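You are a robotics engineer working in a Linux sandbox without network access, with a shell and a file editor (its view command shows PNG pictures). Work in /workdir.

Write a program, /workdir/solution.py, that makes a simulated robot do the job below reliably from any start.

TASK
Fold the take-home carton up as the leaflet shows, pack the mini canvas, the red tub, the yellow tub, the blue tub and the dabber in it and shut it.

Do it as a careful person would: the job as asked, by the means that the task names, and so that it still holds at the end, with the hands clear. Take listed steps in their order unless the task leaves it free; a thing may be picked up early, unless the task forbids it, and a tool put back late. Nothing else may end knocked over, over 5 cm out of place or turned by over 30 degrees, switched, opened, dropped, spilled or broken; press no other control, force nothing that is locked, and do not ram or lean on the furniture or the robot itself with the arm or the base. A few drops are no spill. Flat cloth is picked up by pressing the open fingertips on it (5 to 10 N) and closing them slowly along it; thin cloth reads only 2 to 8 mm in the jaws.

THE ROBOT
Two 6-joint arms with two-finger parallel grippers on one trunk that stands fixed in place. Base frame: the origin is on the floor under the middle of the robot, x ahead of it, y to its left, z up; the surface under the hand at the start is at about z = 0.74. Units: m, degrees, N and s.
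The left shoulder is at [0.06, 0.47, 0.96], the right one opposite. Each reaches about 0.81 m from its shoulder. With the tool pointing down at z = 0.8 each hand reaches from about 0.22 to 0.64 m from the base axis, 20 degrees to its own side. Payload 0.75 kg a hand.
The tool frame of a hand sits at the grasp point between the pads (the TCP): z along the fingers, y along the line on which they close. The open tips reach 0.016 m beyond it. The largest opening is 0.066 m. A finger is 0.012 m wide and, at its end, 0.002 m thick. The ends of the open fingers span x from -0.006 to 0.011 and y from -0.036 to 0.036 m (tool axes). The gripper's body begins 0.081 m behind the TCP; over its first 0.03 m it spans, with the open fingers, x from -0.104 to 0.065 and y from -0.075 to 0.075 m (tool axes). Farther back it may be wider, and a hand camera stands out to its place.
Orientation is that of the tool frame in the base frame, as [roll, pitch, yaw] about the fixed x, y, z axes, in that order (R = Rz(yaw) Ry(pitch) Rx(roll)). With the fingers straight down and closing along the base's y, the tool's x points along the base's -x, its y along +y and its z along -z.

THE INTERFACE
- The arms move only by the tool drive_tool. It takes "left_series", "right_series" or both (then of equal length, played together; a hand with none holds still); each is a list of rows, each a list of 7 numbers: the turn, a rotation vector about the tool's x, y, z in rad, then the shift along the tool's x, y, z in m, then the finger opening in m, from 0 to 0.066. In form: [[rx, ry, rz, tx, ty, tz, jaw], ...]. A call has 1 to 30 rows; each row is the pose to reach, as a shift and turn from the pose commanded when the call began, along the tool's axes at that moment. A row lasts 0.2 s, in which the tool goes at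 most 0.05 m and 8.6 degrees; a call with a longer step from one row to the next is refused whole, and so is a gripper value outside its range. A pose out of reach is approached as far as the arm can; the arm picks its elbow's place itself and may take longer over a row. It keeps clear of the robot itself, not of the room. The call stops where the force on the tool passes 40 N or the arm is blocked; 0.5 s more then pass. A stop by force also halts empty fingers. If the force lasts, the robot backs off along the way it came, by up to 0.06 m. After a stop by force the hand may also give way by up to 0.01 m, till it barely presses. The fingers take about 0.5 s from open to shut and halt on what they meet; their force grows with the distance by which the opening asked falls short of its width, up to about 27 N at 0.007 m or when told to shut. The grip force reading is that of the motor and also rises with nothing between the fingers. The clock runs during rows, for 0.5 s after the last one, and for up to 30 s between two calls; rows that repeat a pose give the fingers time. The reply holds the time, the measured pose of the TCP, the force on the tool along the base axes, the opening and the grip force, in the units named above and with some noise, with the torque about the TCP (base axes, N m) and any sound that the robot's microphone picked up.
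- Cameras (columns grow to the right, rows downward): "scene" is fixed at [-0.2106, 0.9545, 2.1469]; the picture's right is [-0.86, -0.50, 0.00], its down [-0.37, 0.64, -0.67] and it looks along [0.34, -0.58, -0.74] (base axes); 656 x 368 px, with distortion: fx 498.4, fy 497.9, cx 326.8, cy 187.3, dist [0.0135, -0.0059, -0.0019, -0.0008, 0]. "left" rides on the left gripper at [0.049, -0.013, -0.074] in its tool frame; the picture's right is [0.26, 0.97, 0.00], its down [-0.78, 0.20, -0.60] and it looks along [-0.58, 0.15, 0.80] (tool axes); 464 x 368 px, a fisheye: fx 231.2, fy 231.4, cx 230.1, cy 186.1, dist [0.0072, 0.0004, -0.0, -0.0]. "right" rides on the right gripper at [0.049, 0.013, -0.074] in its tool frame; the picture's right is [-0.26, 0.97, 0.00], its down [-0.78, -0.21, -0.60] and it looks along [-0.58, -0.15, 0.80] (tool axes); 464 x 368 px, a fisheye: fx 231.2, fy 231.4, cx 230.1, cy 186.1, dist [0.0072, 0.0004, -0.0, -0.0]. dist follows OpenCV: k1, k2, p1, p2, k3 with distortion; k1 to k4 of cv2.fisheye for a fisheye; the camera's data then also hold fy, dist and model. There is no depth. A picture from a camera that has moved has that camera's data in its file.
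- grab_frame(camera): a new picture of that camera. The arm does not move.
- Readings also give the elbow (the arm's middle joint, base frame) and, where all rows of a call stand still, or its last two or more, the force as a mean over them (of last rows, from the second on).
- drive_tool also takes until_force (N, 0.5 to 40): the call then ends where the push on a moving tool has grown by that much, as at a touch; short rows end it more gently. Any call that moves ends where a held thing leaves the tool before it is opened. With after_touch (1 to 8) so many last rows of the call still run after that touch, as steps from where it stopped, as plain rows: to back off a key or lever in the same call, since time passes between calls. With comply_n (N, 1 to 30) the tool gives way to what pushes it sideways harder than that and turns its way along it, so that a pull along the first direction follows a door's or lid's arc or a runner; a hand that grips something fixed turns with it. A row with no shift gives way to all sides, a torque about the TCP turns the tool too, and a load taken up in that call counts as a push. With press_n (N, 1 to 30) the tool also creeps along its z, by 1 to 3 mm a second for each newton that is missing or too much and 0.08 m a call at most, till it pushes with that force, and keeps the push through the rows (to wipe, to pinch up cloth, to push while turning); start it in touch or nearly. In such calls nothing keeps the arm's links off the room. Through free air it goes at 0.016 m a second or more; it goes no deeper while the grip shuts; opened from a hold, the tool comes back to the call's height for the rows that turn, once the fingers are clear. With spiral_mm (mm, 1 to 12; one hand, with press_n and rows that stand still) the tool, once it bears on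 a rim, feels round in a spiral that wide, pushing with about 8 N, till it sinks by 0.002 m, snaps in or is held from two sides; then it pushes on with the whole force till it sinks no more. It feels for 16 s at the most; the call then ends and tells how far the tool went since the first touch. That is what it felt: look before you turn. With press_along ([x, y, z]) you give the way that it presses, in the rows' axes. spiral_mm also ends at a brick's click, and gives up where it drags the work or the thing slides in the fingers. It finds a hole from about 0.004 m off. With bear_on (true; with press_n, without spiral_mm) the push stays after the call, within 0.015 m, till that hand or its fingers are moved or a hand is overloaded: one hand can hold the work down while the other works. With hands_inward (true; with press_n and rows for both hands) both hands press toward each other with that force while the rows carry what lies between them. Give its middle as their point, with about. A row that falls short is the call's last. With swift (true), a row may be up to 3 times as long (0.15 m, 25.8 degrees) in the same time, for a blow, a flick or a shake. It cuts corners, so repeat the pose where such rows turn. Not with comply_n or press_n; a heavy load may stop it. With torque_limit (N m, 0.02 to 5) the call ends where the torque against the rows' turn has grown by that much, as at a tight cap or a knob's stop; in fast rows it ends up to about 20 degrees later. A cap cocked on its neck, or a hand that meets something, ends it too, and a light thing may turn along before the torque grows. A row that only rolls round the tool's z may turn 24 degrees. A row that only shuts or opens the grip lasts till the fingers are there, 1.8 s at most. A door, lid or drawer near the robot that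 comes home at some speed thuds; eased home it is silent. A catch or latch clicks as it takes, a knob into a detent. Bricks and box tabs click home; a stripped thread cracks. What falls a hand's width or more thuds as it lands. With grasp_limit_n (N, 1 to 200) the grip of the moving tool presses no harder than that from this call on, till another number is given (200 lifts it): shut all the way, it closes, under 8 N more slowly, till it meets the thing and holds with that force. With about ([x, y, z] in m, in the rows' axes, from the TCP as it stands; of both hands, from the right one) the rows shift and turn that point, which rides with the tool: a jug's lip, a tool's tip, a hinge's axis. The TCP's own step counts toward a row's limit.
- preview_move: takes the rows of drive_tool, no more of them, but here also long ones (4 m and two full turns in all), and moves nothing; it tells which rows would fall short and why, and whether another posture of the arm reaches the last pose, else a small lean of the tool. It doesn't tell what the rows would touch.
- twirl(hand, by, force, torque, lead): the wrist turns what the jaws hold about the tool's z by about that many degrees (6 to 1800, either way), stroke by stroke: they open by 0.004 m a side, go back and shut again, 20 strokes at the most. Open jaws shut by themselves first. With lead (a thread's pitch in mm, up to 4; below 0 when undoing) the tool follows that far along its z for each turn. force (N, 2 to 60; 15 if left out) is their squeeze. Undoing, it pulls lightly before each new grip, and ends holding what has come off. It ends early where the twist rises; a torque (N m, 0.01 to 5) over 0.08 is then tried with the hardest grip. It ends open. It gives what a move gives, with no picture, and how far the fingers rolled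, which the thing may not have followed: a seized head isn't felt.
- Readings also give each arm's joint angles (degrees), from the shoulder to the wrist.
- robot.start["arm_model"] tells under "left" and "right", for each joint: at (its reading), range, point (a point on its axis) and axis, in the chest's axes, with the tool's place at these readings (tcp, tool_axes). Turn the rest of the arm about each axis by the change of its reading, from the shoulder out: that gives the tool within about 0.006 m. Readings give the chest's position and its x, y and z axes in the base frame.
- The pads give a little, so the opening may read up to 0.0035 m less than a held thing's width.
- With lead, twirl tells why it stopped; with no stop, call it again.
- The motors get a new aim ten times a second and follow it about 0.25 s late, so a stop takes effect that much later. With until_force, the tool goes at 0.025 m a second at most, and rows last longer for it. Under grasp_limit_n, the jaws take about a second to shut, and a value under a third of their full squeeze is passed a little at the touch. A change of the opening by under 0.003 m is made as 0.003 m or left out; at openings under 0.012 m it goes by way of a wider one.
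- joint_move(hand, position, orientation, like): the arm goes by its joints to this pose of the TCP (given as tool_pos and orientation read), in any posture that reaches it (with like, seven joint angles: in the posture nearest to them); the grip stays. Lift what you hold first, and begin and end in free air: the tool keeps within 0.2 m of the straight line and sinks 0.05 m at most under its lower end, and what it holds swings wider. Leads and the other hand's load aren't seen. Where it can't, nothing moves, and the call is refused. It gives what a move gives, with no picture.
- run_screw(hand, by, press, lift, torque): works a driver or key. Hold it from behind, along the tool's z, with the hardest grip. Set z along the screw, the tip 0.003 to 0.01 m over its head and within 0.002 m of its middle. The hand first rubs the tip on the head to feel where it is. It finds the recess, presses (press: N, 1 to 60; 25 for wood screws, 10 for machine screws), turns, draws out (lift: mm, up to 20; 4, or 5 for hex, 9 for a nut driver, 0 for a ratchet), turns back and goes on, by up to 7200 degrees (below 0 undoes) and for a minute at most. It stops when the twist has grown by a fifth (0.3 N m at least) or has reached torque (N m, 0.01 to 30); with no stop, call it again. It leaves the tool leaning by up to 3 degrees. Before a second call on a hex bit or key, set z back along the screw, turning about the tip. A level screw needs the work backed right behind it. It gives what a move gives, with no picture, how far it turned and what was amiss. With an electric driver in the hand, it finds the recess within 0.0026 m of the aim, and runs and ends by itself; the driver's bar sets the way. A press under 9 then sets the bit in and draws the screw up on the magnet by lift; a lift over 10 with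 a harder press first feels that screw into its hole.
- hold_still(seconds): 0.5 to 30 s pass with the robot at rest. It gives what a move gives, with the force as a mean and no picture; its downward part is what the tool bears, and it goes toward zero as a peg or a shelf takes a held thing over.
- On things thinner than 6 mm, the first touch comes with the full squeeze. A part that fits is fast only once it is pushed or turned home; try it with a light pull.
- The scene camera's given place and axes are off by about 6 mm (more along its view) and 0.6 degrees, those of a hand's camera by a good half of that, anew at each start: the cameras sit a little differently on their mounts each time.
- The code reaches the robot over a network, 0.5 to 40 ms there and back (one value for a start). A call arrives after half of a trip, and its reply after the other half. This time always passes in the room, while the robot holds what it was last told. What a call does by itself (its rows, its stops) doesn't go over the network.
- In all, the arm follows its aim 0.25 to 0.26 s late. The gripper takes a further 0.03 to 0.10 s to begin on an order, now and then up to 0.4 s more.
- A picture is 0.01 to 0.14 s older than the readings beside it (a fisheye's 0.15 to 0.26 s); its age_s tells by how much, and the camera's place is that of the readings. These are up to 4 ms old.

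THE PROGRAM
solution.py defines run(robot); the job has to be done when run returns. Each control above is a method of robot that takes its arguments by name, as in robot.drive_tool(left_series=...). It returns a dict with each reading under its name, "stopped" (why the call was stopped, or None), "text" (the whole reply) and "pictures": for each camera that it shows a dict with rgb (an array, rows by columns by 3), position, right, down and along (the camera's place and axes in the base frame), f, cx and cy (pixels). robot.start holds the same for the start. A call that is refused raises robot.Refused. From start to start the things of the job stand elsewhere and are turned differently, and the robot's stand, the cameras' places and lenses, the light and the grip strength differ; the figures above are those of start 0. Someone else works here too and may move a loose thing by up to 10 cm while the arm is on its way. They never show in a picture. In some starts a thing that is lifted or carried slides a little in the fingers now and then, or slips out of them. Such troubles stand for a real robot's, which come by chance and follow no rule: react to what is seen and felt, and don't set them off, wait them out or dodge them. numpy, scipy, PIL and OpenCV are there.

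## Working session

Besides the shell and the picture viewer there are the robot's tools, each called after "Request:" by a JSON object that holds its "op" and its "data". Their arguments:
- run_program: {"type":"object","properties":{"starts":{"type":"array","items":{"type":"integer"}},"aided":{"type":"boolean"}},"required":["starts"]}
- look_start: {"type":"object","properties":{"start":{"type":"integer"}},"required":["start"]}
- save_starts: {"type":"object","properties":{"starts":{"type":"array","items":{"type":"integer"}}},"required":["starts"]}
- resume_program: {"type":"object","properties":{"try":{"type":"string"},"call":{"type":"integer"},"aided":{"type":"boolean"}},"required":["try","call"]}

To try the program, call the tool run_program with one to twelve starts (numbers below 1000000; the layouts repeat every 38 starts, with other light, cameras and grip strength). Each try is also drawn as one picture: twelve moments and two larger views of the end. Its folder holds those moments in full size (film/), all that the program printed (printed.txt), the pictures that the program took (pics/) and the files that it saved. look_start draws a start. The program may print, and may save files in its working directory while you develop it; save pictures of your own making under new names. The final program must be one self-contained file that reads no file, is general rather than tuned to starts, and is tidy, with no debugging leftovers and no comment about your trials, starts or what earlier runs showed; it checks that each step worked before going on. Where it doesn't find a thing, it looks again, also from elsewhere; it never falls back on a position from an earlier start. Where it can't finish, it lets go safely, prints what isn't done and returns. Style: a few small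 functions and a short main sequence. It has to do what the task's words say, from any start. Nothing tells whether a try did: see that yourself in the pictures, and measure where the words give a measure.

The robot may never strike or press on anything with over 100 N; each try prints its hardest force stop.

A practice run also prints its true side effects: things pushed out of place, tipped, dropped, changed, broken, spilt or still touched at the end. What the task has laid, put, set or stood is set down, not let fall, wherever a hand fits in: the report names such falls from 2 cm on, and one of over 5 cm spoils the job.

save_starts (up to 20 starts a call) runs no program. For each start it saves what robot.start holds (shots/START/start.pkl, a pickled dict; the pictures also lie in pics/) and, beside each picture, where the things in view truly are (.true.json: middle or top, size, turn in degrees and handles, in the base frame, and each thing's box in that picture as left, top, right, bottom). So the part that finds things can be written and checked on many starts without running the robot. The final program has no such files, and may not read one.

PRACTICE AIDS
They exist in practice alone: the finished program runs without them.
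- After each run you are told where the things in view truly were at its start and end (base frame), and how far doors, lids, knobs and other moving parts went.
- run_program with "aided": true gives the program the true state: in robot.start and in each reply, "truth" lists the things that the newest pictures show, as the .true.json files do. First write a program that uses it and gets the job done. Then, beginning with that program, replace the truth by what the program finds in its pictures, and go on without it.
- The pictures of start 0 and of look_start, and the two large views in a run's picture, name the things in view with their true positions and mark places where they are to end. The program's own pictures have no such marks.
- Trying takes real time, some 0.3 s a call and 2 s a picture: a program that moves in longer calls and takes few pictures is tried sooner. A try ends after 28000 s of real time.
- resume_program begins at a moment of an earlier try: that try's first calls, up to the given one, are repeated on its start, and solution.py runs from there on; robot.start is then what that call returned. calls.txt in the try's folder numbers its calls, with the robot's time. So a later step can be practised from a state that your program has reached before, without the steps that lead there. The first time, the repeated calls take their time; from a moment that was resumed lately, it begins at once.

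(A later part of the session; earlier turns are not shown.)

```bash
cd /workdir; cat dev/geo1.py dev/cam0.py dev/model0.py dev/kin0.py dev/track0.py
```

```text
import itertools
import time
import cv2
import numpy as np
from scipy.spatial import ConvexHull
from scipy.spatial.transform import Rotation as Rot

HANDS = ('left', 'right')
def unit(v):
    v = np.asarray(v, float); return v / np.linalg.norm(v)
def rot(axis, deg): return cv2.Rodrigues(unit(axis) * np.radians(deg))[0]
def pose(R, p):
    T = np.eye(4); T[:3, :3] = R; T[:3, 3] = p; return T
def inv(T): return pose(T[:3, :3].T, -T[:3, :3].T @ T[:3, 3])
def apply(T, p): return np.asarray(p) @ T[:3, :3].T + T[:3, 3]
def aim(z, y):
    z = unit(z); y = unit(np.asarray(y, float) - z * np.dot(y, z)); return np.column_stack([np.cross(y, z), y, z])
def turn_between(A, B): return Rot.from_matrix(B[:3, :3] @ A[:3, :3].T).as_rotvec()
def sind(a): return np.sin(np.radians(a))
def cosd(a): return np.cos(np.radians(a))
class Cam:
    """A picture with its lens and its place (camera to base)."""
    def __init__(s, pic):
        s.rgb = pic['rgb']; s.fish = pic.get('model') == 'fisheye'
        s.f = np.array([pic['f'], pic.get('fy', pic['f'])]); s.c = np.array([pic['cx'], pic['cy']])
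        s.k = np.zeros(5); d = np.asarray(pic.get('dist', []), float); s.k[:len(d)] = d
        R = np.column_stack([pic['right'], pic['down'], pic['along']])
        s.T = pose(Rot.from_matrix(R).as_matrix(), pic['position'])
    def lens(s, q):
        q = np.asarray(q, float); k = s.k
        if s.fish:
            r = np.hypot(q[..., 0], q[..., 1]) + 1e-12; t = np.arctan2(r, q[..., 2]); t2 = t * t
            xy = q[..., :2] * (t * (1 + t2 * (k[0] + t2 * (k[1] + t2 * (k[2] + t2 * k[3])))) / r)[..., None]
        else:
            z = np.maximum(q[..., 2], 1e-3); x, y = q[..., 0] / z, q[..., 1] / z; r2 = np.minimum(x * x + y * y, 3)
            g = 1 + r2 * (k[0] + r2 * (k[1] + r2 * k[4]))
            xy = np.stack([x * g + 2 * k[2] * x * y + k[3] * (r2 + 2 * x * x), y * g + k[2] * (r2 + 2 * y * y) + 2 * k[3] * x * y], -1)
        return xy * s.f + s.c
    def project(s, p, T=None):
        return s.lens(apply(inv(s.T if T is None else T), p))
    def ray(s, uv):
        xy = (np.asarray(uv, float) - s.c) / s.f; g = xy.copy()
        for _ in range(8):
            if s.fish:
                t = np.linalg.norm(g, axis=-1, keepdims=True) + 1e-12
                q = np.concatenate([g / t * np.sin(t), np.cos(t)], -1)
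            else: q = np.concatenate([g, np.ones_like(g[..., :1])], -1)
            g = g + xy - (s.lens(q) - s.c) / s.f
        return q / np.linalg.norm(q, axis=-1, keepdims=True)
    def on_plane(s, uv, z, T=None):
        T = s.T if T is None else T; d = s.ray(uv) @ T[:3, :3].T
        return T[:3, 3] + d * ((z - T[2, 3]) / d[..., 2])[..., None]
from scipy import ndimage
from scipy.spatial import ConvexHull
TABLE_Z = 0.74
CARD = 0.0028
def _mirror(half): return half + [(-u, v) for u, v in half[::-1]]
def _blank():
    """name: (parent, point on the crease, crease axis, outline), in mm on the flat blank."""
    P = {'base': (None, (0, 0), (1, 0), _mirror([(91.5, -96.5), (91.5, 96.5)])),
         'front': ('base', (0, -96.5), (-1, 0), _mirror([(93.6, -144.7), (93.6, -96.5)])),
         'top': ('front', (0, -144.7), (-1, 0), _mirror([(89.7, -151.5), (90, -144.7)])),
         'inner': ('top', (0, -151.5), (-1, 0), _mirror([(32.5, -196.1), (35, -199), (66, -199), (68.5, -196.1), (86.6, -196.1), (89.7, -151.5)])),
         'back': ('base', (0, 96.5), (1, 0), _mirror([(92, 96.5), (92, 144.5)])),
         'lid': ('back', (0, 144.5), (1, 0), _mirror([(86.7, 144.5), (86.7, 327.7)])),
         'flap': ('lid', (0, 327.7), (1, 0), _mirror([(81.5, 327.7), (69.5, 366.4)]))}
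    for n, s in (('L', -1), ('R', 1)):
        f = lambda pts: [(s * u, v) for u, v in pts][::s]
        P['side' + n] = ('base', (s * 91.5, 0), (0, -s), f([(91.5, -93.3), (140, -93.3), (140, 93.3), (91.5, 93.3)]))
        P['fear' + n] = ('side' + n, (0, -93.3), (-1, 0), f([(95.3, -152), (128, -152), (138.1, -133), (138.1, -93.3), (95.3, -93.3)]))
        P['bear' + n] = ('side' + n, (0, 93.3), (1, 0), f([(95.3, 93.3), (138.1, 93.3), (138.1, 128), (128, 147.1), (95.3, 147.1)]))
        P['wing' + n] = ('lid', (s * 86.7, 0), (0, -s), f([(86.7, 149.2), (97, 152.4), (107, 160.6), (117, 173.6), (127.3, 193), (127.3, 304.5), (86.7, 320.2)]))
    return {n: (p, np.array([*h, 0]) / 1000 + [0, 0, CARD / 2], np.array([*a, 0.]), np.array(o) / 1000) for n, (p, h, a, o) in P.items()}
PANELS = _blank()
SLOTS = [np.array([(s * 33, -92.1), (s * 69.5, -92.1), (s * 69.5, -87.3), (s * 33, -87.3)][::s]) / 1000 for s in (-1, 1)]

def fold(angles):
    """Each panel's place in the carton's frame at these crease angles."""
    F = {'base': np.eye(4)}
    for n, (parent, h, axis, _) in PANELS.items():
        if parent:
            R = rot(axis, angles.get(n, 0.)); F[n] = F[parent] @ pose(R, h - R @ h)
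    return F

def inside(poly, q):
    a, b = poly, np.roll(poly, -1, 0); x, y = q[:, :1], q[:, 1:2]
    cross = ((a[:, 1] > y) != (b[:, 1] > y)) & (x < (b[:, 0] - a[:, 0]) * (y - a[:, 1]) / (b[:, 1] - a[:, 1] + 1e-12) + a[:, 0])
    return cross.sum(1) % 2 == 1

def rim_points(step=0.004):
    """Points on the blank's cut outline: panel, place, outward normal."""
    out = []
    for n, (_, _, _, o) in PANELS.items():
        for a, b in zip(o, np.roll(o, -1, 0)):
            L = np.linalg.norm(b - a); d = (b - a) / L; k = int(L / step)
            for t in (np.arange(k) + .5) / max(k, 1):
                out.append((n, a + (b - a) * t, np.array([d[1], -d[0]])))
    names, p, nrm = (np.array(x) for x in zip(*out))
    gap = np.ones(len(p))
    for off in (0.006, 0.001):
        for _, _, _, o in PANELS.values(): gap[inside(o, p + off * nrm)] = off
    return names, p, nrm, gap
SHOULDER = {'left': np.array([0.06, 0.47, 0.96]), 'right': np.array([0.06, -0.47, 0.96])}
UPPER, KINK, FORE, HAND = np.hypot(0.3, 0.06), np.degrees(np.arctan(0.2)), 0.3, 0.1997
X, Y, Z = np.eye(3)
TOOL = np.array([[0, 0, 1], [0, 1, 0], [-1, 0, 0.]])
def joints_of(h, reading):
    q = np.delete(np.array(reading[h + '_joint angles'], float), 2)
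    return q * ([-1, 1, 1, -1, 1, -1] if h == 'left' else 1)
def chain(h, q):
    """Tool pose, and each joint's point and axis."""
    R0 = rot(Z, q[0]); s = SHOULDER[h]
    e = s + R0 @ rot(Y, q[1] + KINK) @ Z * UPPER
    R2 = R0 @ rot(Y, q[1] + q[2] - 90); w = e + R2[:, 0] * FORE
    R3 = R2 @ rot(X, q[3]); R5 = R3 @ rot(Y, q[4]) @ rot(X, q[5])
    return pose(R5 @ TOOL, w + R5[:, 0] * HAND), np.array([s, s, e, w, w, w]), np.array([Z, R0[:, 1], R0[:, 1], R2[:, 0], R3[:, 1], R5[:, 0]])
def solve(h, T, like=None):
    d = T[:3, 3] - HAND * T[:3, 2] - SHOULDER[h]; L = np.linalg.norm(d)
    q0 = np.degrees(np.arctan2(d[1], d[0]))
    bend = np.degrees(np.arccos(np.clip((L * L - UPPER ** 2 - FORE ** 2) / (2 * UPPER * FORE), -1, 1)))
    lean = np.degrees(np.arctan2(np.hypot(d[0], d[1]), d[2]) - np.arctan2(FORE * np.sin(np.radians(bend)), UPPER + FORE * np.cos(np.radians(bend))))
    q1, q2 = lean - KINK, bend + KINK
    M = (rot(Z, q0) @ rot(Y, q1 + q2 - 90)).T @ T[:3, :3] @ TOOL.T
    q4 = np.degrees(np.arccos(np.clip(M[0, 0], -1, 1))); q3 = np.degrees(np.arctan2(M[1, 0], -M[2, 0])); q5 = np.degrees(np.arctan2(M[0, 1], M[0, 2]))
    q = np.array([q0, q1, q2, q3, q4, q5])
    if like is not None and like[4] < 0: q[3:] = (q3 + 360) % 360 - 180, -q4, (q5 + 360) % 360 - 180
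    return q, L
NAMES = list(PANELS)
HINGES = NAMES[1:]
def _lineage(n): return [] if n == 'base' else _lineage(PANELS[n][0]) + [n]
MOVED_BY = np.array([[j in _lineage(n) for j in HINGES] for n in NAMES])
def _edges(step=0.005):
    """Points along the panels' borders: panel, place, outward normal, and the panel creased on there (or -1)."""
    out = []
    for i, n in enumerate(NAMES):
        for o in [PANELS[n][3]] + ([s[::-1] for s in SLOTS] if n == 'base' else []):
            for a, b in zip(o, np.roll(o, -1, 0)):
                L = np.linalg.norm(b - a); m = np.array([(b - a)[1], -(b - a)[0]]) / L; k = round(L / step)
                for t in (np.arange(k) + .5) / max(k, 1):
                    p = a + (b - a) * t
                    near = [j for j, c in enumerate(NAMES) if j != i and inside(PANELS[c][3], (p + 0.0005 * m)[None])[0]]
                    if not near or near[0] > i:
                        out += [(i, (*p, z), (*m, 0), near[0] if near else -1) for z in (0, CARD)]
    return [np.array(c) for c in zip(*out)]
E_PANEL, E_POINT, E_OUT, E_CREASE = _edges()
def _hull(o):
    v = o[ConvexHull(o).vertices]; d = np.roll(v, -1, 0) - v; m = np.c_[d[:, 1], -d[:, 0]] / np.linalg.norm(d, axis=1)[:, None]
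    return m, (m * v).sum(1)
HULLS = [_hull(PANELS[n][3]) for n in NAMES]

def panel_hits(F, eye, points):
    """For each panel, where the line of sight to each point meets it (1 is at the point), or inf."""
    out = np.full((len(NAMES), len(points)), np.inf)
    for i, (m, c) in enumerate(HULLS):
        I = inv(F[i]); e = apply(I, eye); d = apply(I, points) - e
        for z in (0.0003, CARD - 0.0003):
            t = (z - e[2]) / np.where(abs(d[:, 2]) < 1e-9, 1e-9, d[:, 2])
            ok = (((e[:2] + d[:, :2] * t[:, None]) @ m.T - c).max(1) < -0.0003) & (t > 0)
            out[i] = np.minimum(out[i], np.where(ok, t, np.inf))
    return out

def turned(T, w, d):
    return pose(Rot.from_rotvec(w).as_matrix() @ T[:3, :3], T[:3, 3] + d)

class Belief:
    """A Kalman filter over the carton's pose, its crease angles and the errors of both arms."""
    CARTON, ANGLES, ARM = slice(0, 6), slice(6, 20), {'left': slice(20, 29), 'right': slice(29, 38)}
    def __init__(s, C):
        s.C0 = C; s.x = np.zeros(38)
        arm = [*np.radians([.5, .6, .8, 2, 2, 2]), .002, .002, .002]
        s.P = np.diag(np.array([.002, .002, .05, .015, .015, .0002] + [.003] * 14 + arm * 2) ** 2)
    def carton(s, x=None):
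        x = s.x if x is None else x; return turned(s.C0, x[:3], x[3:6])
    def angles(s): return dict(zip(HINGES, np.degrees(s.x[s.ANGLES])))
    def frames(s, x=None):
        x = s.x if x is None else x; F = fold(dict(zip(HINGES, np.degrees(x[s.ANGLES])))); C = s.carton(x)
        return np.array([C @ F[n] for n in NAMES])
    def reset(s, i, value, sd):
        s.x[i] = value; s.P[i, :] = s.P[:, i] = 0; s.P[i, i] = sd ** 2
    def expect(s, name, deg, sd): s.reset(6 + HINGES.index(name), np.radians(deg), np.radians(sd))
    def loosen(s, part, sd): s.P[part, part] += np.diag(np.square(sd))
    def shaken(s, shift, turn, tilt=0.):
        """The carton may have slid, turned and tipped by about this much (m, degrees)."""
        s.C0 = s.carton(); s.x[:6] = 0
        s.loosen(s.CARTON, [*np.radians([tilt, tilt, turn]), shift, shift, np.radians(tilt) * .08])
    def level(s):
        C = s.carton(); s.C0 = pose(rot(Z, np.degrees(np.arctan2(C[1, 0], C[0, 0]))), [*C[:2, 3], TABLE_Z]); s.x[:6] = 0
        for i, sd in ((0, .002), (1, .002), (5, .0002)): s.reset(i, 0, sd)
    @staticmethod
    def arm_jacobian(h, q):
        T, P, A = chain(h, q)
        return np.block([[A.T, np.zeros((3, 3))], [np.cross(A, T[:3, 3] - P).T, np.eye(3)]])
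    def true_tool(s, h, T, q, x=None, sign=1):
        e = sign * s.arm_jacobian(h, q) @ (s.x if x is None else x)[s.ARM[h]]; return turned(T, e[:3], e[3:])

    def sight(s, cam, h, T, q, mount, x):
        """The edges in view: pixel, normal, kind, and the normal shift's derivative by the state."""
        F = s.frames(x); tool = s.true_tool(h, T, q, x); eye = tool @ mount
        R = F[E_PANEL, :3, :3]; top = E_POINT[:, 2] > 0; crease = E_CREASE >= 0
        bend = np.where(crease, x[5 + E_CREASE], 0)
        local = E_POINT - E_OUT * (top * np.tan(np.clip(bend, 0, 2.1) / 2) * CARD / 2)[:, None]
        p = np.einsum('nij,nj->ni', R, local) + F[E_PANEL, :3, 3]; m = np.einsum('nij,nj->ni', R, E_OUT)
        up = R[:, :, 2] * np.where(top, 1, -1)[:, None]; v = eye[:3, 3] - p; far = np.linalg.norm(v, axis=1)
        face, cut = (up * v).sum(1) / far > 0.05, (m * v).sum(1) / far > 0.05
        uv = cam.project(p, eye); H, W = cam.rgb.shape[:2]
        k = np.flatnonzero((face | cut & ~crease) & (uv > 3).all(1) & (uv < [W - 4, H - 4]).all(1) & (p[:, 2] > TABLE_Z - .02))
        hits = panel_hits(F, eye[:3, 3], p[k]); col = np.arange(len(k))
        hits[E_PANEL[k], col] = np.inf; hits[np.where(crease[k], E_CREASE[k], E_PANEL[k]), col] = np.inf
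        first = hits.min(0); keep = first > 1 - 0.0005 / far[k]; k = k[keep]; backed = np.isfinite(first[keep])
        p, uv, face, cut, crease = p[k], uv[k], face[k], cut[k], crease[k]
        D = np.stack([(cam.project(p + 1e-4 * e, eye) - uv) / 1e-4 for e in np.eye(3)], -1)
        t = np.einsum('nij,nj->ni', D, np.cross(up[k], m[k])); size = np.linalg.norm(t, axis=1); t /= size[:, None]
        n = np.c_[t[:, 1], -t[:, 0]]; g = np.einsum('ni,nij->nj', n, D)
        flip = np.sign((g * np.where(face[:, None], m[k], up[k])).sum(1))[:, None]; n, g = n * flip, g * flip
        kind = np.where(crease, np.where(abs(bend[k]) < .45, 3, 2), np.where(face, np.where(cut | ~backed, 0, 2), 1))
        band = np.where(cut, abs((g * up[k]).sum(1)) * CARD, 0)
        J = np.zeros((len(k), 38)); J[:, :3] = np.cross(p - F[0, :3, 3], g); J[:, 3:6] = g
        for j, name in enumerate(HINGES):
            J[:, 6 + j] = MOVED_BY[E_PANEL[k], j] * (np.cross(p - apply(F[j + 1], PANELS[name][1]), g) @ (F[j + 1, :3, :3] @ PANELS[name][2]))
        J[:, s.ARM[h]] = -np.c_[np.cross(p - tool[:3, 3], g), g] @ s.arm_jacobian(h, q)
        weight = np.clip(size * 0.005 / 4, 0, 1) * np.where((kind == 1) & (band < 2.5), 0, 1) * np.array([1, .5, .5, .25])[kind]
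        k2 = weight > 0
        return uv[k2], n[k2], kind[k2], J[k2], weight[k2], E_PANEL[k][k2]

    @staticmethod
    def profiles(grey, blind, uv, n, kind, reach):
        """How strongly the picture shows each edge at each shift along its normal."""
        d = np.arange(-reach - 2, reach + 2.1, 0.5 if reach < 8 else 1.); step = round(1 / (d[1] - d[0]))
        def sample(img, side, border):
            w = (uv[:, None] + n[:, None] * d[None, :, None] + side * n[:, None, ::-1] * [1, -1]).astype(np.float32)
            return cv2.remap(img, w[..., 0], w[..., 1], cv2.INTER_LINEAR, borderValue=border)
        g = sum(sample(grey, a, 0) for a in (-2, 0, 2)) / 3; a = 2 * step; mid = g[:, a:-a]
        fall = g[:, step:-3 * step] - g[:, 3 * step:-step]
        e = np.choose(kind[:, None], [fall, -fall, 1.5 * abs(fall), 3 * (np.minimum(g[:, :-2 * a], g[:, 2 * a:]) - mid)])
        hidden = sample(blind, 0, 1)[:, a:-a] > 0
        return d[a:-a], np.where(hidden, 0, np.clip(e, 0, None)), hidden[:, hidden.shape[1] // 2]

    def update(s, pic, h, T, q, mount):
        """Fits the model to a hand camera's picture. Returns the share of edges found, for each panel and in all."""
        cam = Cam(pic); view = (cam, h, T, q, mount)
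        light = np.percentile(cam.rgb[..., 0], 90)
        blind = cv2.dilate(cv2.morphologyEx((cam.rgb.max(2) < 0.36 * light).astype(np.uint8), cv2.MORPH_OPEN, np.ones((6, 6))), np.ones((7, 7))).astype(np.float32)
        log = np.log(cam.rgb[..., 0].astype(np.float32) + 0.25 * light)
        x = s.x.copy(); info = np.linalg.inv(s.P); P = s.P
        for round_, keep in enumerate((1, .6, .35, .2, .12, .07, .04, 0, 0)):
            uv, n, kind, J, weight, panel = s.sight(*view, x)
            if len(uv) < 15: return {}, 0.
            sd = np.clip(keep * np.sqrt(((J @ s.P) * J).sum(1)), 0, 20) + 0.8
            reach = int(min(40, 2.5 * np.percentile(sd, 90)))
            d, e, hidden = s.profiles(cv2.GaussianBlur(log, (0, 0), 0.6 + reach / 25), blind, uv, n, kind, reach)
            peak = (e >= np.roll(e, 1, 1)) & (e > np.roll(e, -1, 1)); peak[:, [0, -1]] = False
            like = peak * np.clip((e - 0.012) / 0.08, 0, 1) * (1 + e)
            lo, hi = np.roll(e, 1, 1), np.roll(e, -1, 1)
            at = d + (d[1] - d[0]) * np.clip((hi - lo) / (2 * (2 * e - lo - hi) + 1e-6), -.5, .5)
            dx = np.zeros(38)
            for _ in range(4):
                w = like * np.exp(-0.5 * ((at - (J @ dx)[:, None]) / sd[:, None]) ** 2)
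                total = w.sum(1); r = (w * at).sum(1) / (total + 1e-9)
                w = weight * ~hidden * total / (total + 0.15) / (2 * sd) ** 2
                A = J.T @ (J * w[:, None]) + info
                dx = np.linalg.solve(A, J.T @ (w * r) - info @ (x - s.x))
            x += dx
        found = (total > 0.2) * weight * ~hidden; seen = weight * ~hidden * (kind < 2)
        share = {n: ((found * (kind < 2))[panel == i].sum(), seen[panel == i].sum()) for i, n in enumerate(NAMES)}
        s.debug = (uv, n, kind, hidden, total, r)
        s.fit = x, np.linalg.inv(A)
        return share, (found * (kind < 2)).sum() / (seen.sum() + 5)
    def accept(s): s.x, s.P = s.fit[0], (s.fit[1] + s.fit[1].T) / 2
```

```bash
cd /workdir; for s in 15 11 19; do echo == $s; cut -c1-260 runs/023_start$s/log.txt; done; ls runs/023_start15; cat scratch/lv.py
```

```text
== 15
0.3 0.76 every row is in reach
0.3 0.8 every row is in reach
0.27 0.76 every row is in reach
0.27 0.8 every row is in reach
0.25 0.76 every row is in reach
0.25 0.8 every row is in reach
0.23 0.76 right hand would fall short: row 2 (row 2: the arm would meet the robot's body; short by 0.033 m and 0.0 degrees; no clear posture reaches the last pose from here; it does with the tool turned by [0.0
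0.23 0.8 every row is in reach
0.21 0.76 right hand would fall short: row 2 (row 2: the arm would meet the robot's body; short by 0.085 m and 0.0 degrees; no clear posture reaches the last pose from here)
0.21 0.8 right hand would fall short: row 2 (row 2: the arm would meet the robot's body; short by 0.039 m and 0.0 degrees; no clear posture reaches the last pose from here)
 stance sideL right along -60 lean 0 tilt 0 side 1 score 14.4
 see right high 0.96 err [ 0.9  0.7 -0.1] [-2.6  1.3 -0.5]
 see right low 0.94 err [ 1.   0.6 -0.2] [-2.   0.9  0.1]
 see right pried 0.92 err [1.6 0.5 0.4] [-0.5  1.   1. ]
#17 pried t=10.5 | r [-118 -61  19] e[1 -2 2] F[6 6 -4] gap 65.9/0 | sideL=4 | [0.42, -0.074, 0.742] 3.0 0
 see right low 0.94 err [0.9 0.6 0.4] [-0.6 -1.5  0.4]
 see right pried 0.90 err [ 1.7  0.6 -0. ] [-1.3  1.4  1.1]
#22 pried t=18.6 | r [-122 -63  16] e[-1 -1 0] F[7 7 -4] gap 65.9/0 | sideL=19 | [0.424, -0.071, 0.742] 2.0 0
 stance sideR right along -30 lean 14 tilt 0 side -1 score 0.3
 see right high 0.92 err [1.9 0.1 1. ] [ 0.9 -0.   1.8]
 see right low 0.95 err [2.  0.  0.8] [ 1.6 -0.7  2.4]
 see right pried 0.94 err [ 1.2 -0.1  1. ] [ 1.5 -1.6  2.3]
#29 pried t=29.1 | r [121 -22 18] e[-4 0 0] F[-10 -8  3] gap 65.9/0 | | [0.416, -0.073, 0.742] 2.0 0
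 see right low 0.94 err [2.  0.  1.4] [ 1.3 -0.2  3.2]
 see right pried 0.91 err [1.3 0.  0.8] [ 1.7 -1.8  2.1]
#34 pried t=36.9 | r [118 -22 19] e[-3 -1 2] F[-9 -6 2] gap 65.9/0 | | [0.412, -0.075, 0.742] 1.0 0
 see right low 0.95 err [2.  0.  1.1] [ 1.7 -0.5  2.8]
 see right pried 0.91 err [1.3 0.1 0.6] [ 1.7 -1.7  2.2]
#39 pried t=45.1 | r [123 -21 20] e[0 -1 2] F[-9 -6 2] gap 65.9/0 | | [0.406, -0.078, 0.742] 0.0 0
 see right low 0.94 err [2.  0.  0.9] [ 1.6 -0.6  2.6]
 see right pried 0.92 err [1.3 0.  0.5] [ 1.7 -1.9  2. ]
#44 pried t=53.2 | r [122 -21 19] e[-1 1 1] F[-8 -5 -0] gap 65.9/0 | | [0.4, -0.079, 0.742] -1.0 0
Traceback (most recent call last):
  File "solution.py", line 495, in run
    try: main(g)
         ~~~~^^^
  File "solution.py", line 731, in main
    for n in ('sideL','sideR'): assert pry(g,n,HANDS,[-60,-30,30,60])
                                       ~~~^^^^^^^^^^^^^^^^^^^^^^^^^^^
AssertionError

== mark 44 end
== 11
 stance sideL right along 30 lean 0 tilt 0 side 1 score 11.7
 see right high 0.84 err [ 1.5  0.8 -0.2] [-3.4  6.   1.3]
 see right low 0.83 err [ 1.3  0.8 -0.5] [-3.6  4.6  1.6]
 see right pried 0.86 err [1.6 0.5 0.2] [-2.2  5.2  2.8]
#8 pried t=11.5 | r [-119  27  19] e[1 -2 2] F[6 7 -4] gap 65.9/0 | | [0.396, -0.118, 0.741] 1.0 0
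 see right low 0.82 err [1.2 0.8 0.3] [-3.3  3.6  2.3]
 see right pried 0.93 err [ 1.7  0.6 -0.2] [-2.4  5.1  3.1]
#13 pried t=19.6 | r [-125  25  18] e[-2 -1 1] F[6 8 -5] gap 65.9/0 | sideL=21 | [0.402, -0.115, 0.742] 0.0 0
 stance sideR right along -60 lean 0 tilt 0 side -1 score 14.5
 see right high 0.95 err [2.5 0.2 0.6] [-0.8  3.   0.1]
 see right low 0.95 err [2.8 0.1 0.6] [-0.8  2.8  0.4]
 see right pried 0.87 err [2.2 0.2 0.3] [-0.8  0.9  0.5]
#20 pried t=29.9 | r [115 -54 18] e[-7 4 2] F[-8 -5 2] gap 65.9/0 | | [0.398, -0.115, 0.742] -1.0 0
 see right low 0.94 err [ 2.8 -0.   0.3] [-0.4  2.4  0.7]
 see right pried 0.88 err [2.2 0.2 0.5] [-1.2  1.2  0.3]
#25 pried t=37.6 | r [119 -58 19] e[-1 2 3] F[-7 -5 0] gap 65.6/0 | | [0.395, -0.115, 0.742] -1.0 0
 see right low 0.95 err [2.8 0.1 0.6] [-1.2  2.8  0.5]
 see right pried 0.87 err [2.2 0.1 0.7] [-0.6  1.3  0.5]
#30 pried t=45.3 | r [118 -58 18] e[-1 2 2] F[-6 -4 0] gap 65.6/0 | | [0.395, -0.115, 0.742] -1.0 0
 see right low 0.95 err [ 2.8 -0.2  0.8] [-0.1  2.7  0.3]
 see right pried 0.92 err [ 2.2 -0.   0.6] [-1.3  1.2  0.6]
#34 pried t=52.2 | r [119 -55 16] e[-2 3 0] F[-5 -3 1] gap 65.6/0 | | [0.391, -0.115, 0.741] -2.0 0
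Traceback (most recent call last):
  File "solution.py", line 495, in run
    try: main(g)
         ~~~~^^^
  File "solution.py", line 731, in main
    for n in ('sideL','sideR'): assert pry(g,n,HANDS,[-60,-30,30,60])
                                       ~~~^^^^^^^^^^^^^^^^^^^^^^^^^^^
AssertionError

== mark 34 end
== 19
 stance sideL right along -60 lean 0 tilt 0 side 1 score 13.4
 see right high 0.96 err [-0.8 -0.  -0.6] [ 0.7 -1.4 -1.8]
 see right low 0.95 err [-0.8 -0.  -0.6] [ 0.8 -1.3 -1.3]
 see right pried 0.92 err [-0.9  0.2  0. ] [ 0.1 -2.3 -0.4]
#7 pried t=10.5 | r [-118 -60  18] e[2 -0 1] F[7 6 -5] gap 66.0/0 | | [0.438, -0.059, 0.742] 0.0 0
 see right low 0.94 err [-0.9  0.  -0. ] [ 1.1 -2.8 -0.8]
 see right pried 0.92 err [-0.9  0.2  0.2] [ 0.5 -2.9 -0.4]
#12 pried t=18.7 | r [-120 -62  16] e[-1 -1 -1] F[6 7 -5] gap 66.0/0 | | [0.44, -0.058, 0.742] 0.0 0
 see right low 0.94 err [-0.9  0.1 -0. ] [ 1.  -3.4 -0.9]
 see right pried 0.92 err [-0.8  0.1  0.1] [ 0.8 -2.7 -0.7]
#16 pried t=26.1 | r [-121 -63  16] e[-2 -2 -1] F[7 6 -5] gap 65.4/0 | sideL=4 | [0.442, -0.056, 0.742] 0.0 0
 see right low 0.93 err [-0.8  0.  -0.1] [ 1.4 -3.  -1. ]
 see right pried 0.91 err [-0.7  0.3 -0.3] [-0.2 -1.7 -0.5]
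#20 pried t=33.6 | r [-121 -64  15] e[-0 -1 -1] F[6 7 -5] gap 66.0/0 | sideL=22 | [0.445, -0.054, 0.742] -1.0 0
 stance sideR right along -60 lean 14 tilt 0 side 1 score -1.0
 see right high 0.88 err [-0.5  0.7 -0.6] [-0.1 -2.4 -1.6]
 see right low 0.88 err [-0.4  0.7 -0.6] [ 0.2 -2.6 -1.2]
 see right pried 0.91 err [-0.3  0.4 -0. ] [ 1.4 -2.2 -1.7]
#27 pried t=45.4 | r [118 -54 22] e[-4 -1 4] F[-10 -7  3] gap 66.0/0 | | [0.441, -0.056, 0.742] -1.0 0
 see right low 0.90 err [-0.1  0.8  0. ] [ 1.2 -2.1 -1. ]
   !! None ['right hand out of reach, approached as far as the arm can: row 13 (row 13: joint 6 at its end (1 is at the shoulder); short by 0.004 m and 3.0 degrees)']
 see right pried 0.93 err [-0.8 -0.1 -0.2] [ 4.5 -3.4 -2.2]
#32 pried t=51.9 | r [102 -57 17] e[-24 -1 -3] F[5 4 6] gap 44.0/0 | | [0.44, -0.057, 0.741] -1.0 0
 see right low 0.93 err [-0.4  0.6 -0.1] [ 2.1 -2.9 -2.4]
   !! stopped in row 3 (right hand): the force on the tool passed its limit at 40 N (the readings are from after the stop); the commanded pose is now the measured one ['stopped in row 3 (right hand): the force on the tool passed its limit at 40 N (the readings
 see right pried 0.93 err [-0.2  0.9 -0.2] [ 1.5 -2.9 -1.6]
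#38 pried t=56.8 | r [109 -57 15] e[-5 -0 -2] F[-8 -7 3] gap 63.9/0 | | [0.439, -0.056, 0.742] -2.0 0
 see right low 0.89 err [ 0.   1.2 -0.2] [ 0.9 -2.2 -0.7]
   !! None ['right hand out of reach, approached as far as the arm can: row 13 (row 13: joint 6 at its end (1 is at the shoulder); short by 0.004 m and 4.0 degrees)']
 see right pried 0.93 err [-0.8  0.2 -0.4] [ 3.9 -4.6 -2.3]
#43 pried t=62.9 | r [103 -56 17] e[-23  0 -3] F[2 3 10] gap 44.6/0 | | [0.438, -0.057, 0.742] -2.0 0
Traceback (most recent call last):
  File "solution.py", line 495, in run
    try: main(g)
         ~~~~^^^
  File "solution.py", line 731, in main
    for n in ('sideL','sideR'): assert pry(g,n,HANDS,[-60,-30,30,60])
                                       ~~~^^^^^^^^^^^^^^^^^^^^^^^^^^^
AssertionError

== mark 43 end
calls.txt
film
film.png
log.pkl
log.txt
pics
printed.txt
solution.py
states.pkl
#!/usr/bin/env python3
import sys,cv2,numpy as np,pickle,glob
# usage: lv.py run scale cols tags...
run,sc,cols=sys.argv[1],float(sys.argv[2]),int(sys.argv[3])
run=sorted(glob.glob(f'/workdir/runs/{run}*'))[-1]
L=pickle.load(open(run+'/log.pkl','rb'))
tags=sys.argv[4:]
ims=[]
for i,e in enumerate(L):
    if tags and e['tag'] not in tags and str(i) not in tags: continue
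    im=e['pic']['rgb'][:,:,::-1].copy()
    if e['cam']!='scene': im=cv2.rotate(im,cv2.ROTATE_180)
    im=cv2.resize(im,None,fx=sc,fy=sc,interpolation=cv2.INTER_CUBIC if sc>=1 else cv2.INTER_AREA)
    cv2.putText(im,f"{i} {e['cam']} {e['tag']}",(4,14),0,0.5,(0,255,255),1)
    ims.append(im)
H=max(i.shape[0] for i in ims);W=max(i.shape[1] for i in ims)
ims=[np.pad(i,((0,H-i.shape[0]),(0,W-i.shape[1]),(0,0))) for i in ims]
while len(ims)%cols: ims.append(np.zeros((H,W,3),np.uint8))
cv2.imwrite('/workdir/scratch/a.png',np.vstack([np.hstack(ims[i:i+cols]) for i in range(0,len(ims),cols)]))
```

```bash
cd /workdir; grep -n "def pry" -A28 dev/act1.py | head -70; for r in runs/0{14,15,16,17,18,19,20,21,22}*; do echo == $r; grep -h -i "pried\|pry" $r/log.txt 2>/dev/null | grep '^#' | cut -c1-220 | head -8; done
```

```text
57:def pry_path(st, length, start, top, press=13., inside=7):
58-    """One fingertip bears on the parent panel; the other takes the flap's edge round as the hand rolls."""
59-    level = -2.7 if start < 6 else -1.; edge = rim(length, start) + [inside, 0]
60-    overlap = edge[1] * cosd(level) - edge[0] * sind(level)
61-    def at(angle, push, spare, lift=0.):
62-        edge = rim(length, angle) + [inside, 0]; gap = np.sqrt(edge @ edge - overlap ** 2)
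63-        tilt = np.degrees(np.arctan2(edge[1], edge[0]) - np.arctan2(overlap, gap)); gap -= 0.092 * overlap
64-        return st.row(-1, tilt, -inside, lift, min(66, gap + max(spare, 0)), (0, 0, -push), jaw=min(66, gap + spare))
65-    rest = max(start, rest_after(top) - 4)
66-    return ([at(start, 0, 7, 5), at(start, 0, 7, 2), at(start, press * .6, 7), at(start, press * .8, -9), at(start, press * .8, -9)]
67-            + [at(start + (top - start) * t, press, -9) for t in np.linspace(0, 1, int((top - start) / 6) + 2)[1:] ** 1.25]
68-            + [at(top, press, -9), at((top + rest) / 2, press * .6, -2), at(rest, 3, 2), at(rest, 0, 6, 5), at(rest, 0, 12, 7)])
69-
70:def pry(rig, name, length, hands, alongs, goal=26):
71-    """Lifts a flap off the table with one hand until it stays up at this angle."""
72-    angle = rig.belief.angles()[name]
73-    st = choose(rig, name, lambda s: pry_path(s, length, 0, 45)[2::8] + pry_path(s, length, 20, 66)[-5:-4], hands, alongs)
74-    st.approach(pry_path(st, length, angle, 45)[0], 40); angle = st.look('high')
75-    for _ in range(5):
76-        if angle > goal: return True
77-        top = min(angle + 46, 70); first = pry_path(st, length, angle, top)[0]
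78-        rig.drive({st.hand: [first]}); angle = st.look('low')
79-        rows = pry_path(st, length, angle, top)
80-        rig.settle({st.hand: rows[0][0]}, 0.0015, 1)
81-        if OPT.get('log'):
82-            for part in (rows[1:5], rows[5:8], rows[8:-4], rows[-4:]):
83-                ok = rig.drive({st.hand: part}, grasp_limit_n=11); rig.state('pry', st.hand)
84-                if not ok: break
85-        else: ok = rig.drive({st.hand: rows[1:]}, grasp_limit_n=11)
86-        if not ok: rig.drive({st.hand: rows[-1:]})
87-        angle = st.look('pried'); rig.state('pried', st.hand)
88-    return angle > goal
89-
90-class Holder:
91-    """The other hand's fingertips, pressing the carton down on the table."""
92-    def __init__(s, rig, hand, name, inside, alongs, beside, force=8.):
93-        s.rig, s.hand, s.inside, s.force = rig, hand, inside, force; best = None
94-        s.stance = choose(rig, name, lambda st: [st.row(1, 0, -inside, 0, 0)], [hand], alongs, (-42, -30, -18, 18, 30, 42), beside, 0.05)
95-    def row(s, height=0., force=0.): return s.stance.row(1, 0, -s.inside, height, 0, (0, 0, -force))
96-    def against(s, push):
97-        T, jaw, down = s.row(0, s.force); return T, jaw, down - 0.7 * np.array(push) * [1, 1, 0]
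98-    def press(s):
== runs/014_start3
== runs/014_start41
== runs/014_start79
== runs/015_start3
== runs/015_start41
== runs/016_start3
== runs/017_start3
== runs/018_start3
== runs/019_start11
== runs/019_start15
== runs/019_start19
== runs/020_start15
== runs/021_start15
== runs/022_start15
```

```bash
cd /workdir; python3 scratch/lv.py 023_start11 1 3 1 2 3 6 7 8; cat runs/023_start11/calls.txt | cut -c1-200 | head -24
```

```text
1 1.5 s drive_tool
2 3.8 s drive_tool
3 4.1 s grab_frame
4 5.4 s drive_tool
5 5.6 s grab_frame
6 6.5 s drive_tool
7 11.5 s drive_tool
8 11.8 s grab_frame
9 13.6 s drive_tool
10 13.8 s grab_frame
11 14.7 s drive_tool
12 19.6 s drive_tool
13 19.9 s grab_frame
14 22.4 s drive_tool
15 22.7 s grab_frame
16 23.8 s drive_tool
17 24.1 s grab_frame
18 25.0 s drive_tool
19 29.9 s drive_tool
20 30.2 s grab_frame
21 31.5 s drive_tool
22 31.8 s grab_frame
23 32.7 s drive_tool
24 37.6 s drive_tool
```

View /workdir/scratch/a.png

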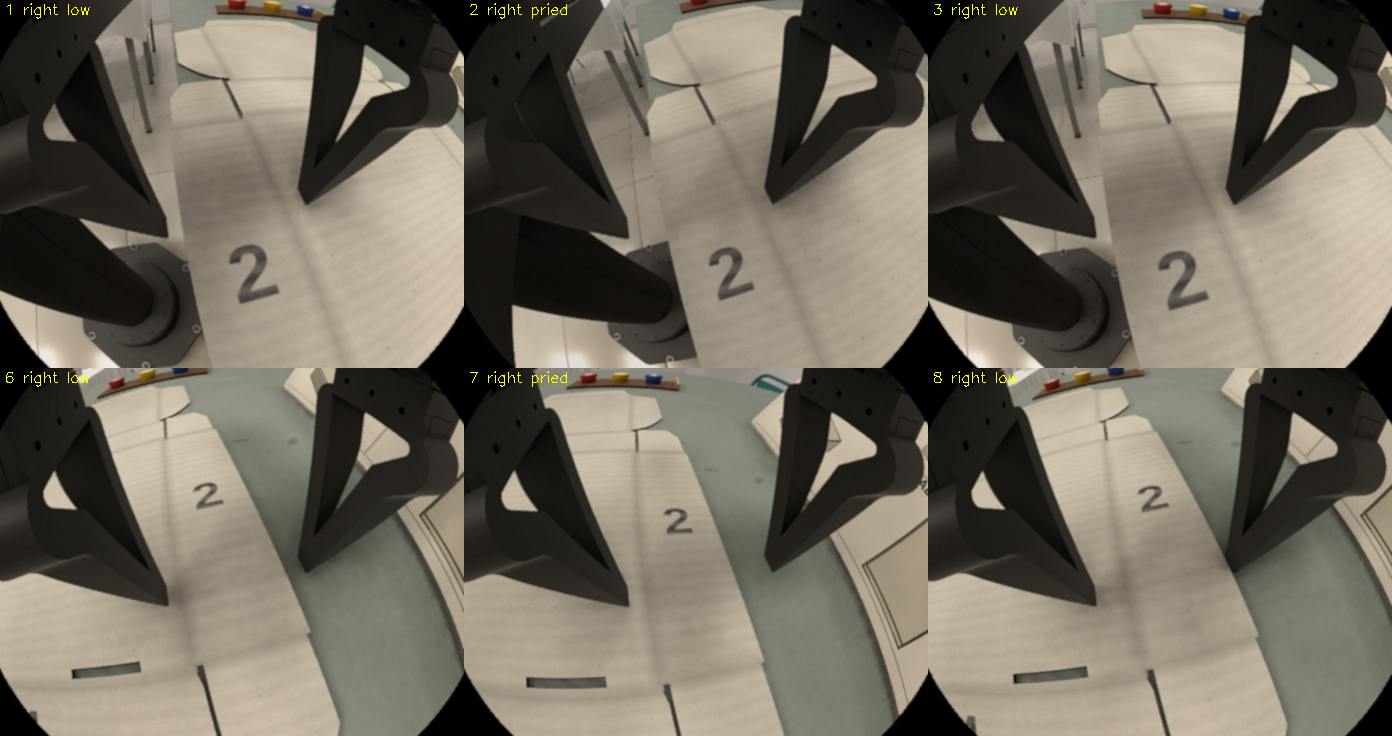

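```bash
cd /workdir; ls runs; for r in runs/0{16,17,18,19}*; do echo == $r; ls $r | tr '\n' ' '; done; echo; for r in runs/019_start15 runs/019_start11; do cut -c1-230 $r/log.txt | head -50; done
```

```text
002_start0
003_start0
004_start15
005_start15
006_start15
007_start15
008_start15
009_start15
010_start15
011_start15
012_start15
013_start15
014_start3
014_start41
014_start79
015_start3
015_start41
016_start3
017_start3
018_start3
019_start11
019_start15
019_start19
020_start15
021_start15
022_start15
023_start11
023_start15
023_start18
023_start19
== runs/016_start3
calls.txt film film.png log.pkl log.txt pics printed.txt solution.py states.pkl == runs/017_start3
calls.txt film film.png log.pkl log.txt pics printed.txt solution.py states.pkl == runs/018_start3
calls.txt film film.png log.pkl log.txt pics printed.txt solution.py states.pkl == runs/019_start11
calls.txt film film.png log.pkl log.txt pics printed.txt solution.py states.pkl == runs/019_start15
calls.txt film film.png log.pkl log.txt pics printed.txt solution.py states.pkl == runs/019_start19
calls.txt film film.png log.pkl log.txt pics printed.txt solution.py states.pkl 
{'S': 12, 'N': 20}
 see right high 0.95 err [0.9 0.7 0.1] [-2.   1.3  0. ]
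== mark 2 come
 see right low 0.93 err [ 0.9  0.7 -0.1] [-1.6  0.6  0.4]
#8 pressed t=7.5 | r [-116 -32  2] e[-1 -2 1] F[-3 -1 36] gap 61.6/0 | | [0.418, -0.075, 0.741] 2.0 0
 see right pressed 0.93 err [ 1.   0.7 -0.2] [-1.8  0.7  0.1]
  tips [-5.6  1.8  0.1] [55.9  1.5 -2.6]
#10 squeezed t=8.8 | r [-113 -32  1] e[-0 -2 -0] F[-6 -4 30] gap 53.7/10 | | [0.418, -0.075, 0.741] 2.0 0
#11 roll t=9.7 | r [-113 -32  4] e[-0 -2 0] F[-4 -5 27] gap 53.5/12 | sideL=5 | [0.418, -0.075, 0.741] 2.0 0
#12 roll t=10.6 | r [-112 -32  7] e[-0 -2 0] F[-6 -7 28] gap 53.2/11 | sideL=12 | [0.418, -0.075, 0.741] 2.0 0
#13 roll t=11.5 | r [-111 -32  10] e[-0 -2 -0] F[-8 -8 29] gap 52.7/11 | sideL=20 | [0.418, -0.075, 0.741] 2.0 0
 see right free 0.92 err [1.2 0.7 0.4] [-1.1  0.2  1. ]
#16 free t=14.2 | r [-118 -31  11] e[2 -2 1] F[4 7 -5] gap 65.9/0 | sideL=3 | [0.42, -0.075, 0.742] 3.0 0
== mark 16 stroke
 see right low 0.94 err [1.  0.8 0.6] [-1.4 -0.8  0.3]
#22 pressed t=18.9 | r [-115 -31  1] e[0 -1 -0] F[-2 -4 36] gap 61.6/0 | sideL=3 | [0.42, -0.075, 0.741] 3.0 0
 see right pressed 0.92 err [1.  0.7 0.6] [-1.3 -0.9  0.4]
  tips [-7.3  1.5  0.1] [54.2  1.3 -3. ]
#24 squeezed t=20.7 | r [-112 -31  2] e[1 -1 0] F[-5 -6 36] gap 55.1/12 | sideL=4 | [0.42, -0.075, 0.741] 3.0 0
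#25 roll t=21.6 | r [-112 -31  4] e[0 -2 0] F[-6 -7 28] gap 54.8/12 | sideL=9 | [0.42, -0.075, 0.741] 3.0 0
#26 roll t=22.5 | r [-111 -31  7] e[1 -2 0] F[-6 -8 29] gap 54.5/11 | sideL=16 | [0.42, -0.075, 0.741] 3.0 0
#27 roll t=23.9 | r [-110 -32  10] e[1 -2 1] F[-9 -10 30] gap 54.0/12 | sideL=25 | [0.42, -0.075, 0.741] 3.0 0
 see right free 0.94 err [1.3 0.7 0.6] [-1.5 -0.2  0.7]
#30 free t=26.5 | r [-118 -30  12] e[1 0 2] F[6 6 -5] gap 65.9/0 | sideL=6 | [0.421, -0.074, 0.742] 3.0 0
== mark 30 stroke
 see right low 0.92 err [1.2 0.8 0.6] [-1.8 -0.6  0.2]
#36 pressed t=31.3 | r [-116 -28  3] e[-0 2 0] F[-4 -3 34] gap 60.5/0 | sideL=6 | [0.421, -0.074, 0.741] 3.0 0
#37 squeezed t=32.2 | r [-112 -28  2] e[0 2 0] F[-6 -7 32] gap 53.7/9 | sideL=7 | [0.421, -0.074, 0.741] 3.0 0
#38 roll t=33.2 | r [-112 -28  7] e[0 2 0] F[-5 -7 27] gap 53.2/12 | sideL=17 | [0.421, -0.074, 0.741] 3.0 0
#39 roll t=34.6 | r [-111 -28  12] e[1 2 -0] F[-8 -10 28] gap 52.1/12 | sideL=32 | [0.422, -0.074, 0.741] 3.0 0
#40 roll t=36.6 | r [-110 -29  17] e[-3 3 -1] F[-6 -6 29] gap 44.8/9 | sideL=45 | [0.422, -0.074, 0.741] 2.0 0
 see right free 0.94 err [ 1.8  0.6 -0.1] [-0.9  1.7  0.6]
#43 free t=38.9 | r [-124 -28  14] e[2 2 1] F[7 7 -4] gap 65.6/0 | sideL=20 | [0.43, -0.072, 0.742] 3.0 0
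== mark 43 stroke
== mark 43 end
{'S': 9, 'N': 16}
 see right high 0.85 err [ 1.9  0.4 -0.3] [-4.1  5.5  0.8]
== mark 2 come
 see right low 0.84 err [ 1.9  0.4 -0.6] [-3.8  4.4  1. ]
#8 pressed t=7.6 | r [-117 -29  2] e[-1 0 1] F[-4 -8 32] gap 61.8/0 | | [0.391, -0.121, 0.741] 0.0 0
 see right pressed 0.78 err [ 2.   0.4 -0.7] [-4.4  4.6  0.8]
  tips [-5.  -0.4  0.6] [56.7 -1.2 -1.8]
#10 squeezed t=8.9 | r [-113 -29  2] e[-0 1 1] F[-6 -7 28] gap 53.4/9 | | [0.391, -0.121, 0.741] 0.0 0
#11 roll t=9.8 | r [-113 -29  4] e[-1 1 1] F[-4 -7 24] gap 53.1/8 | sideL=5 | [0.391, -0.121, 0.741] 0.0 0
#12 roll t=10.8 | r [-113 -29  7] e[-1 0 1] F[-6 -7 24] gap 52.8/7 | sideL=12 | [0.391, -0.121, 0.741] 0.0 0
#13 roll t=12.2 | r [-110 -29  10] e[2 1 0] F[-3 -7 22] gap 46.1/0 | | [0.391, -0.121, 0.741] 0.0 0
 see right free 0.84 err [ 2.1  0.1 -0.1] [-2.9  4.   1.1]
#16 free t=13.9 | r [-118 -28  12] e[2 2 2] F[4 5 -6] gap 65.9/0 | | [0.394, -0.12, 0.742] 1.0 0
== mark 16 stroke
 see right low 0.77 err [1.9 0.5 0.2] [-3.5  2.8  0.6]
#22 pressed t=19.4 | r [-117 -27  2] e[-1 2 1] F[-5 -6 30] gap 61.8/0 | | [0.394, -0.12, 0.741] 1.0 0
 see right pressed 0.80 err [2.  0.4 0.2] [-3.3  3.   0.7]
  tips [-5.5 -2.9  0.7] [56.3 -2.4 -1.8]
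#24 squeezed t=20.8 | r [-113 -27  2] e[-0 3 1] F[-7 -7 27] gap 53.8/10 | | [0.394, -0.12, 0.741] 1.0 0
#25 roll t=21.7 | r [-113 -27  4] e[-0 2 1] F[-5 -7 24] gap 53.8/9 | sideL=5 | [0.394, -0.12, 0.741] 1.0 0
#26 roll t=22.6 | r [-112 -27  7] e[-0 3 1] F[-5 -6 22] gap 53.4/8 | sideL=12 | [0.394, -0.12, 0.741] 1.0 0
#27 roll t=23.6 | r [-111 -27  11] e[-0 3 1] F[-7 -6 22] gap 52.8/6 | sideL=20 | [0.394, -0.12, 0.741] 1.0 0
 see right free 0.85 err [ 2.3  0.2 -0.2] [-2.7  4.3  1. ]
#30 free t=25.7 | r [-117 -27  13] e[4 2 3] F[5 6 -5] gap 65.6/0 | sideL=3 | [0.397, -0.12, 0.742] 1.0 0
== mark 30 stroke
 see right low 0.82 err [2.3 0.3 0.1] [-3.3  4.6  1.2]
#36 pressed t=31.1 | r [-118 -27  3] e[-3 3 2] F[-8 -8 37] gap 61.1/0 | sideL=3 | [0.397, -0.12, 0.741] 1.0 0
 see right pressed 0.76 err [ 2.1  0.5 -0. ] [-3.8  3.9  1. ]
  tips [-3.  -2.3  0.6] [58.  -2.9 -1.7]
#38 squeezed t=32.5 | r [-114 -28  3] e[-1 2 1] F[-7 -8 35] gap 51.2/10 | sideL=3 | [0.397, -0.12, 0.742] 1.0 0
#39 roll t=33.4 | r [-114 -27  5] e[-1 2 1] F[-9 -9 29] gap 50.9/9 | sideL=8 | [0.397, -0.12, 0.741] 1.0 0
#40 roll t=34.3 | r [-114 -27  8] e[-1 2 1] F[-9 -9 28] gap 50.6/8 | sideL=15 | [0.397, -0.12, 0.741] 1.0 0
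#41 roll t=35.5 | r [-113 -27  11] e[-1 2 1] F[-8 -9 27] gap 50.2/6 | sideL=23 | [0.397, -0.12, 0.741] 1.0 0
 see right free 0.90 err [ 2.3  0.3 -0.6] [-3.3  4.6  0.9]
#44 free t=37.6 | r [-120 -27  11] e[1 4 1] F[5 4 -5] gap 65.9/0 | sideL=5 | [0.401, -0.119, 0.742] 1.0 0
== mark 44 stroke
== mark 44 end
```

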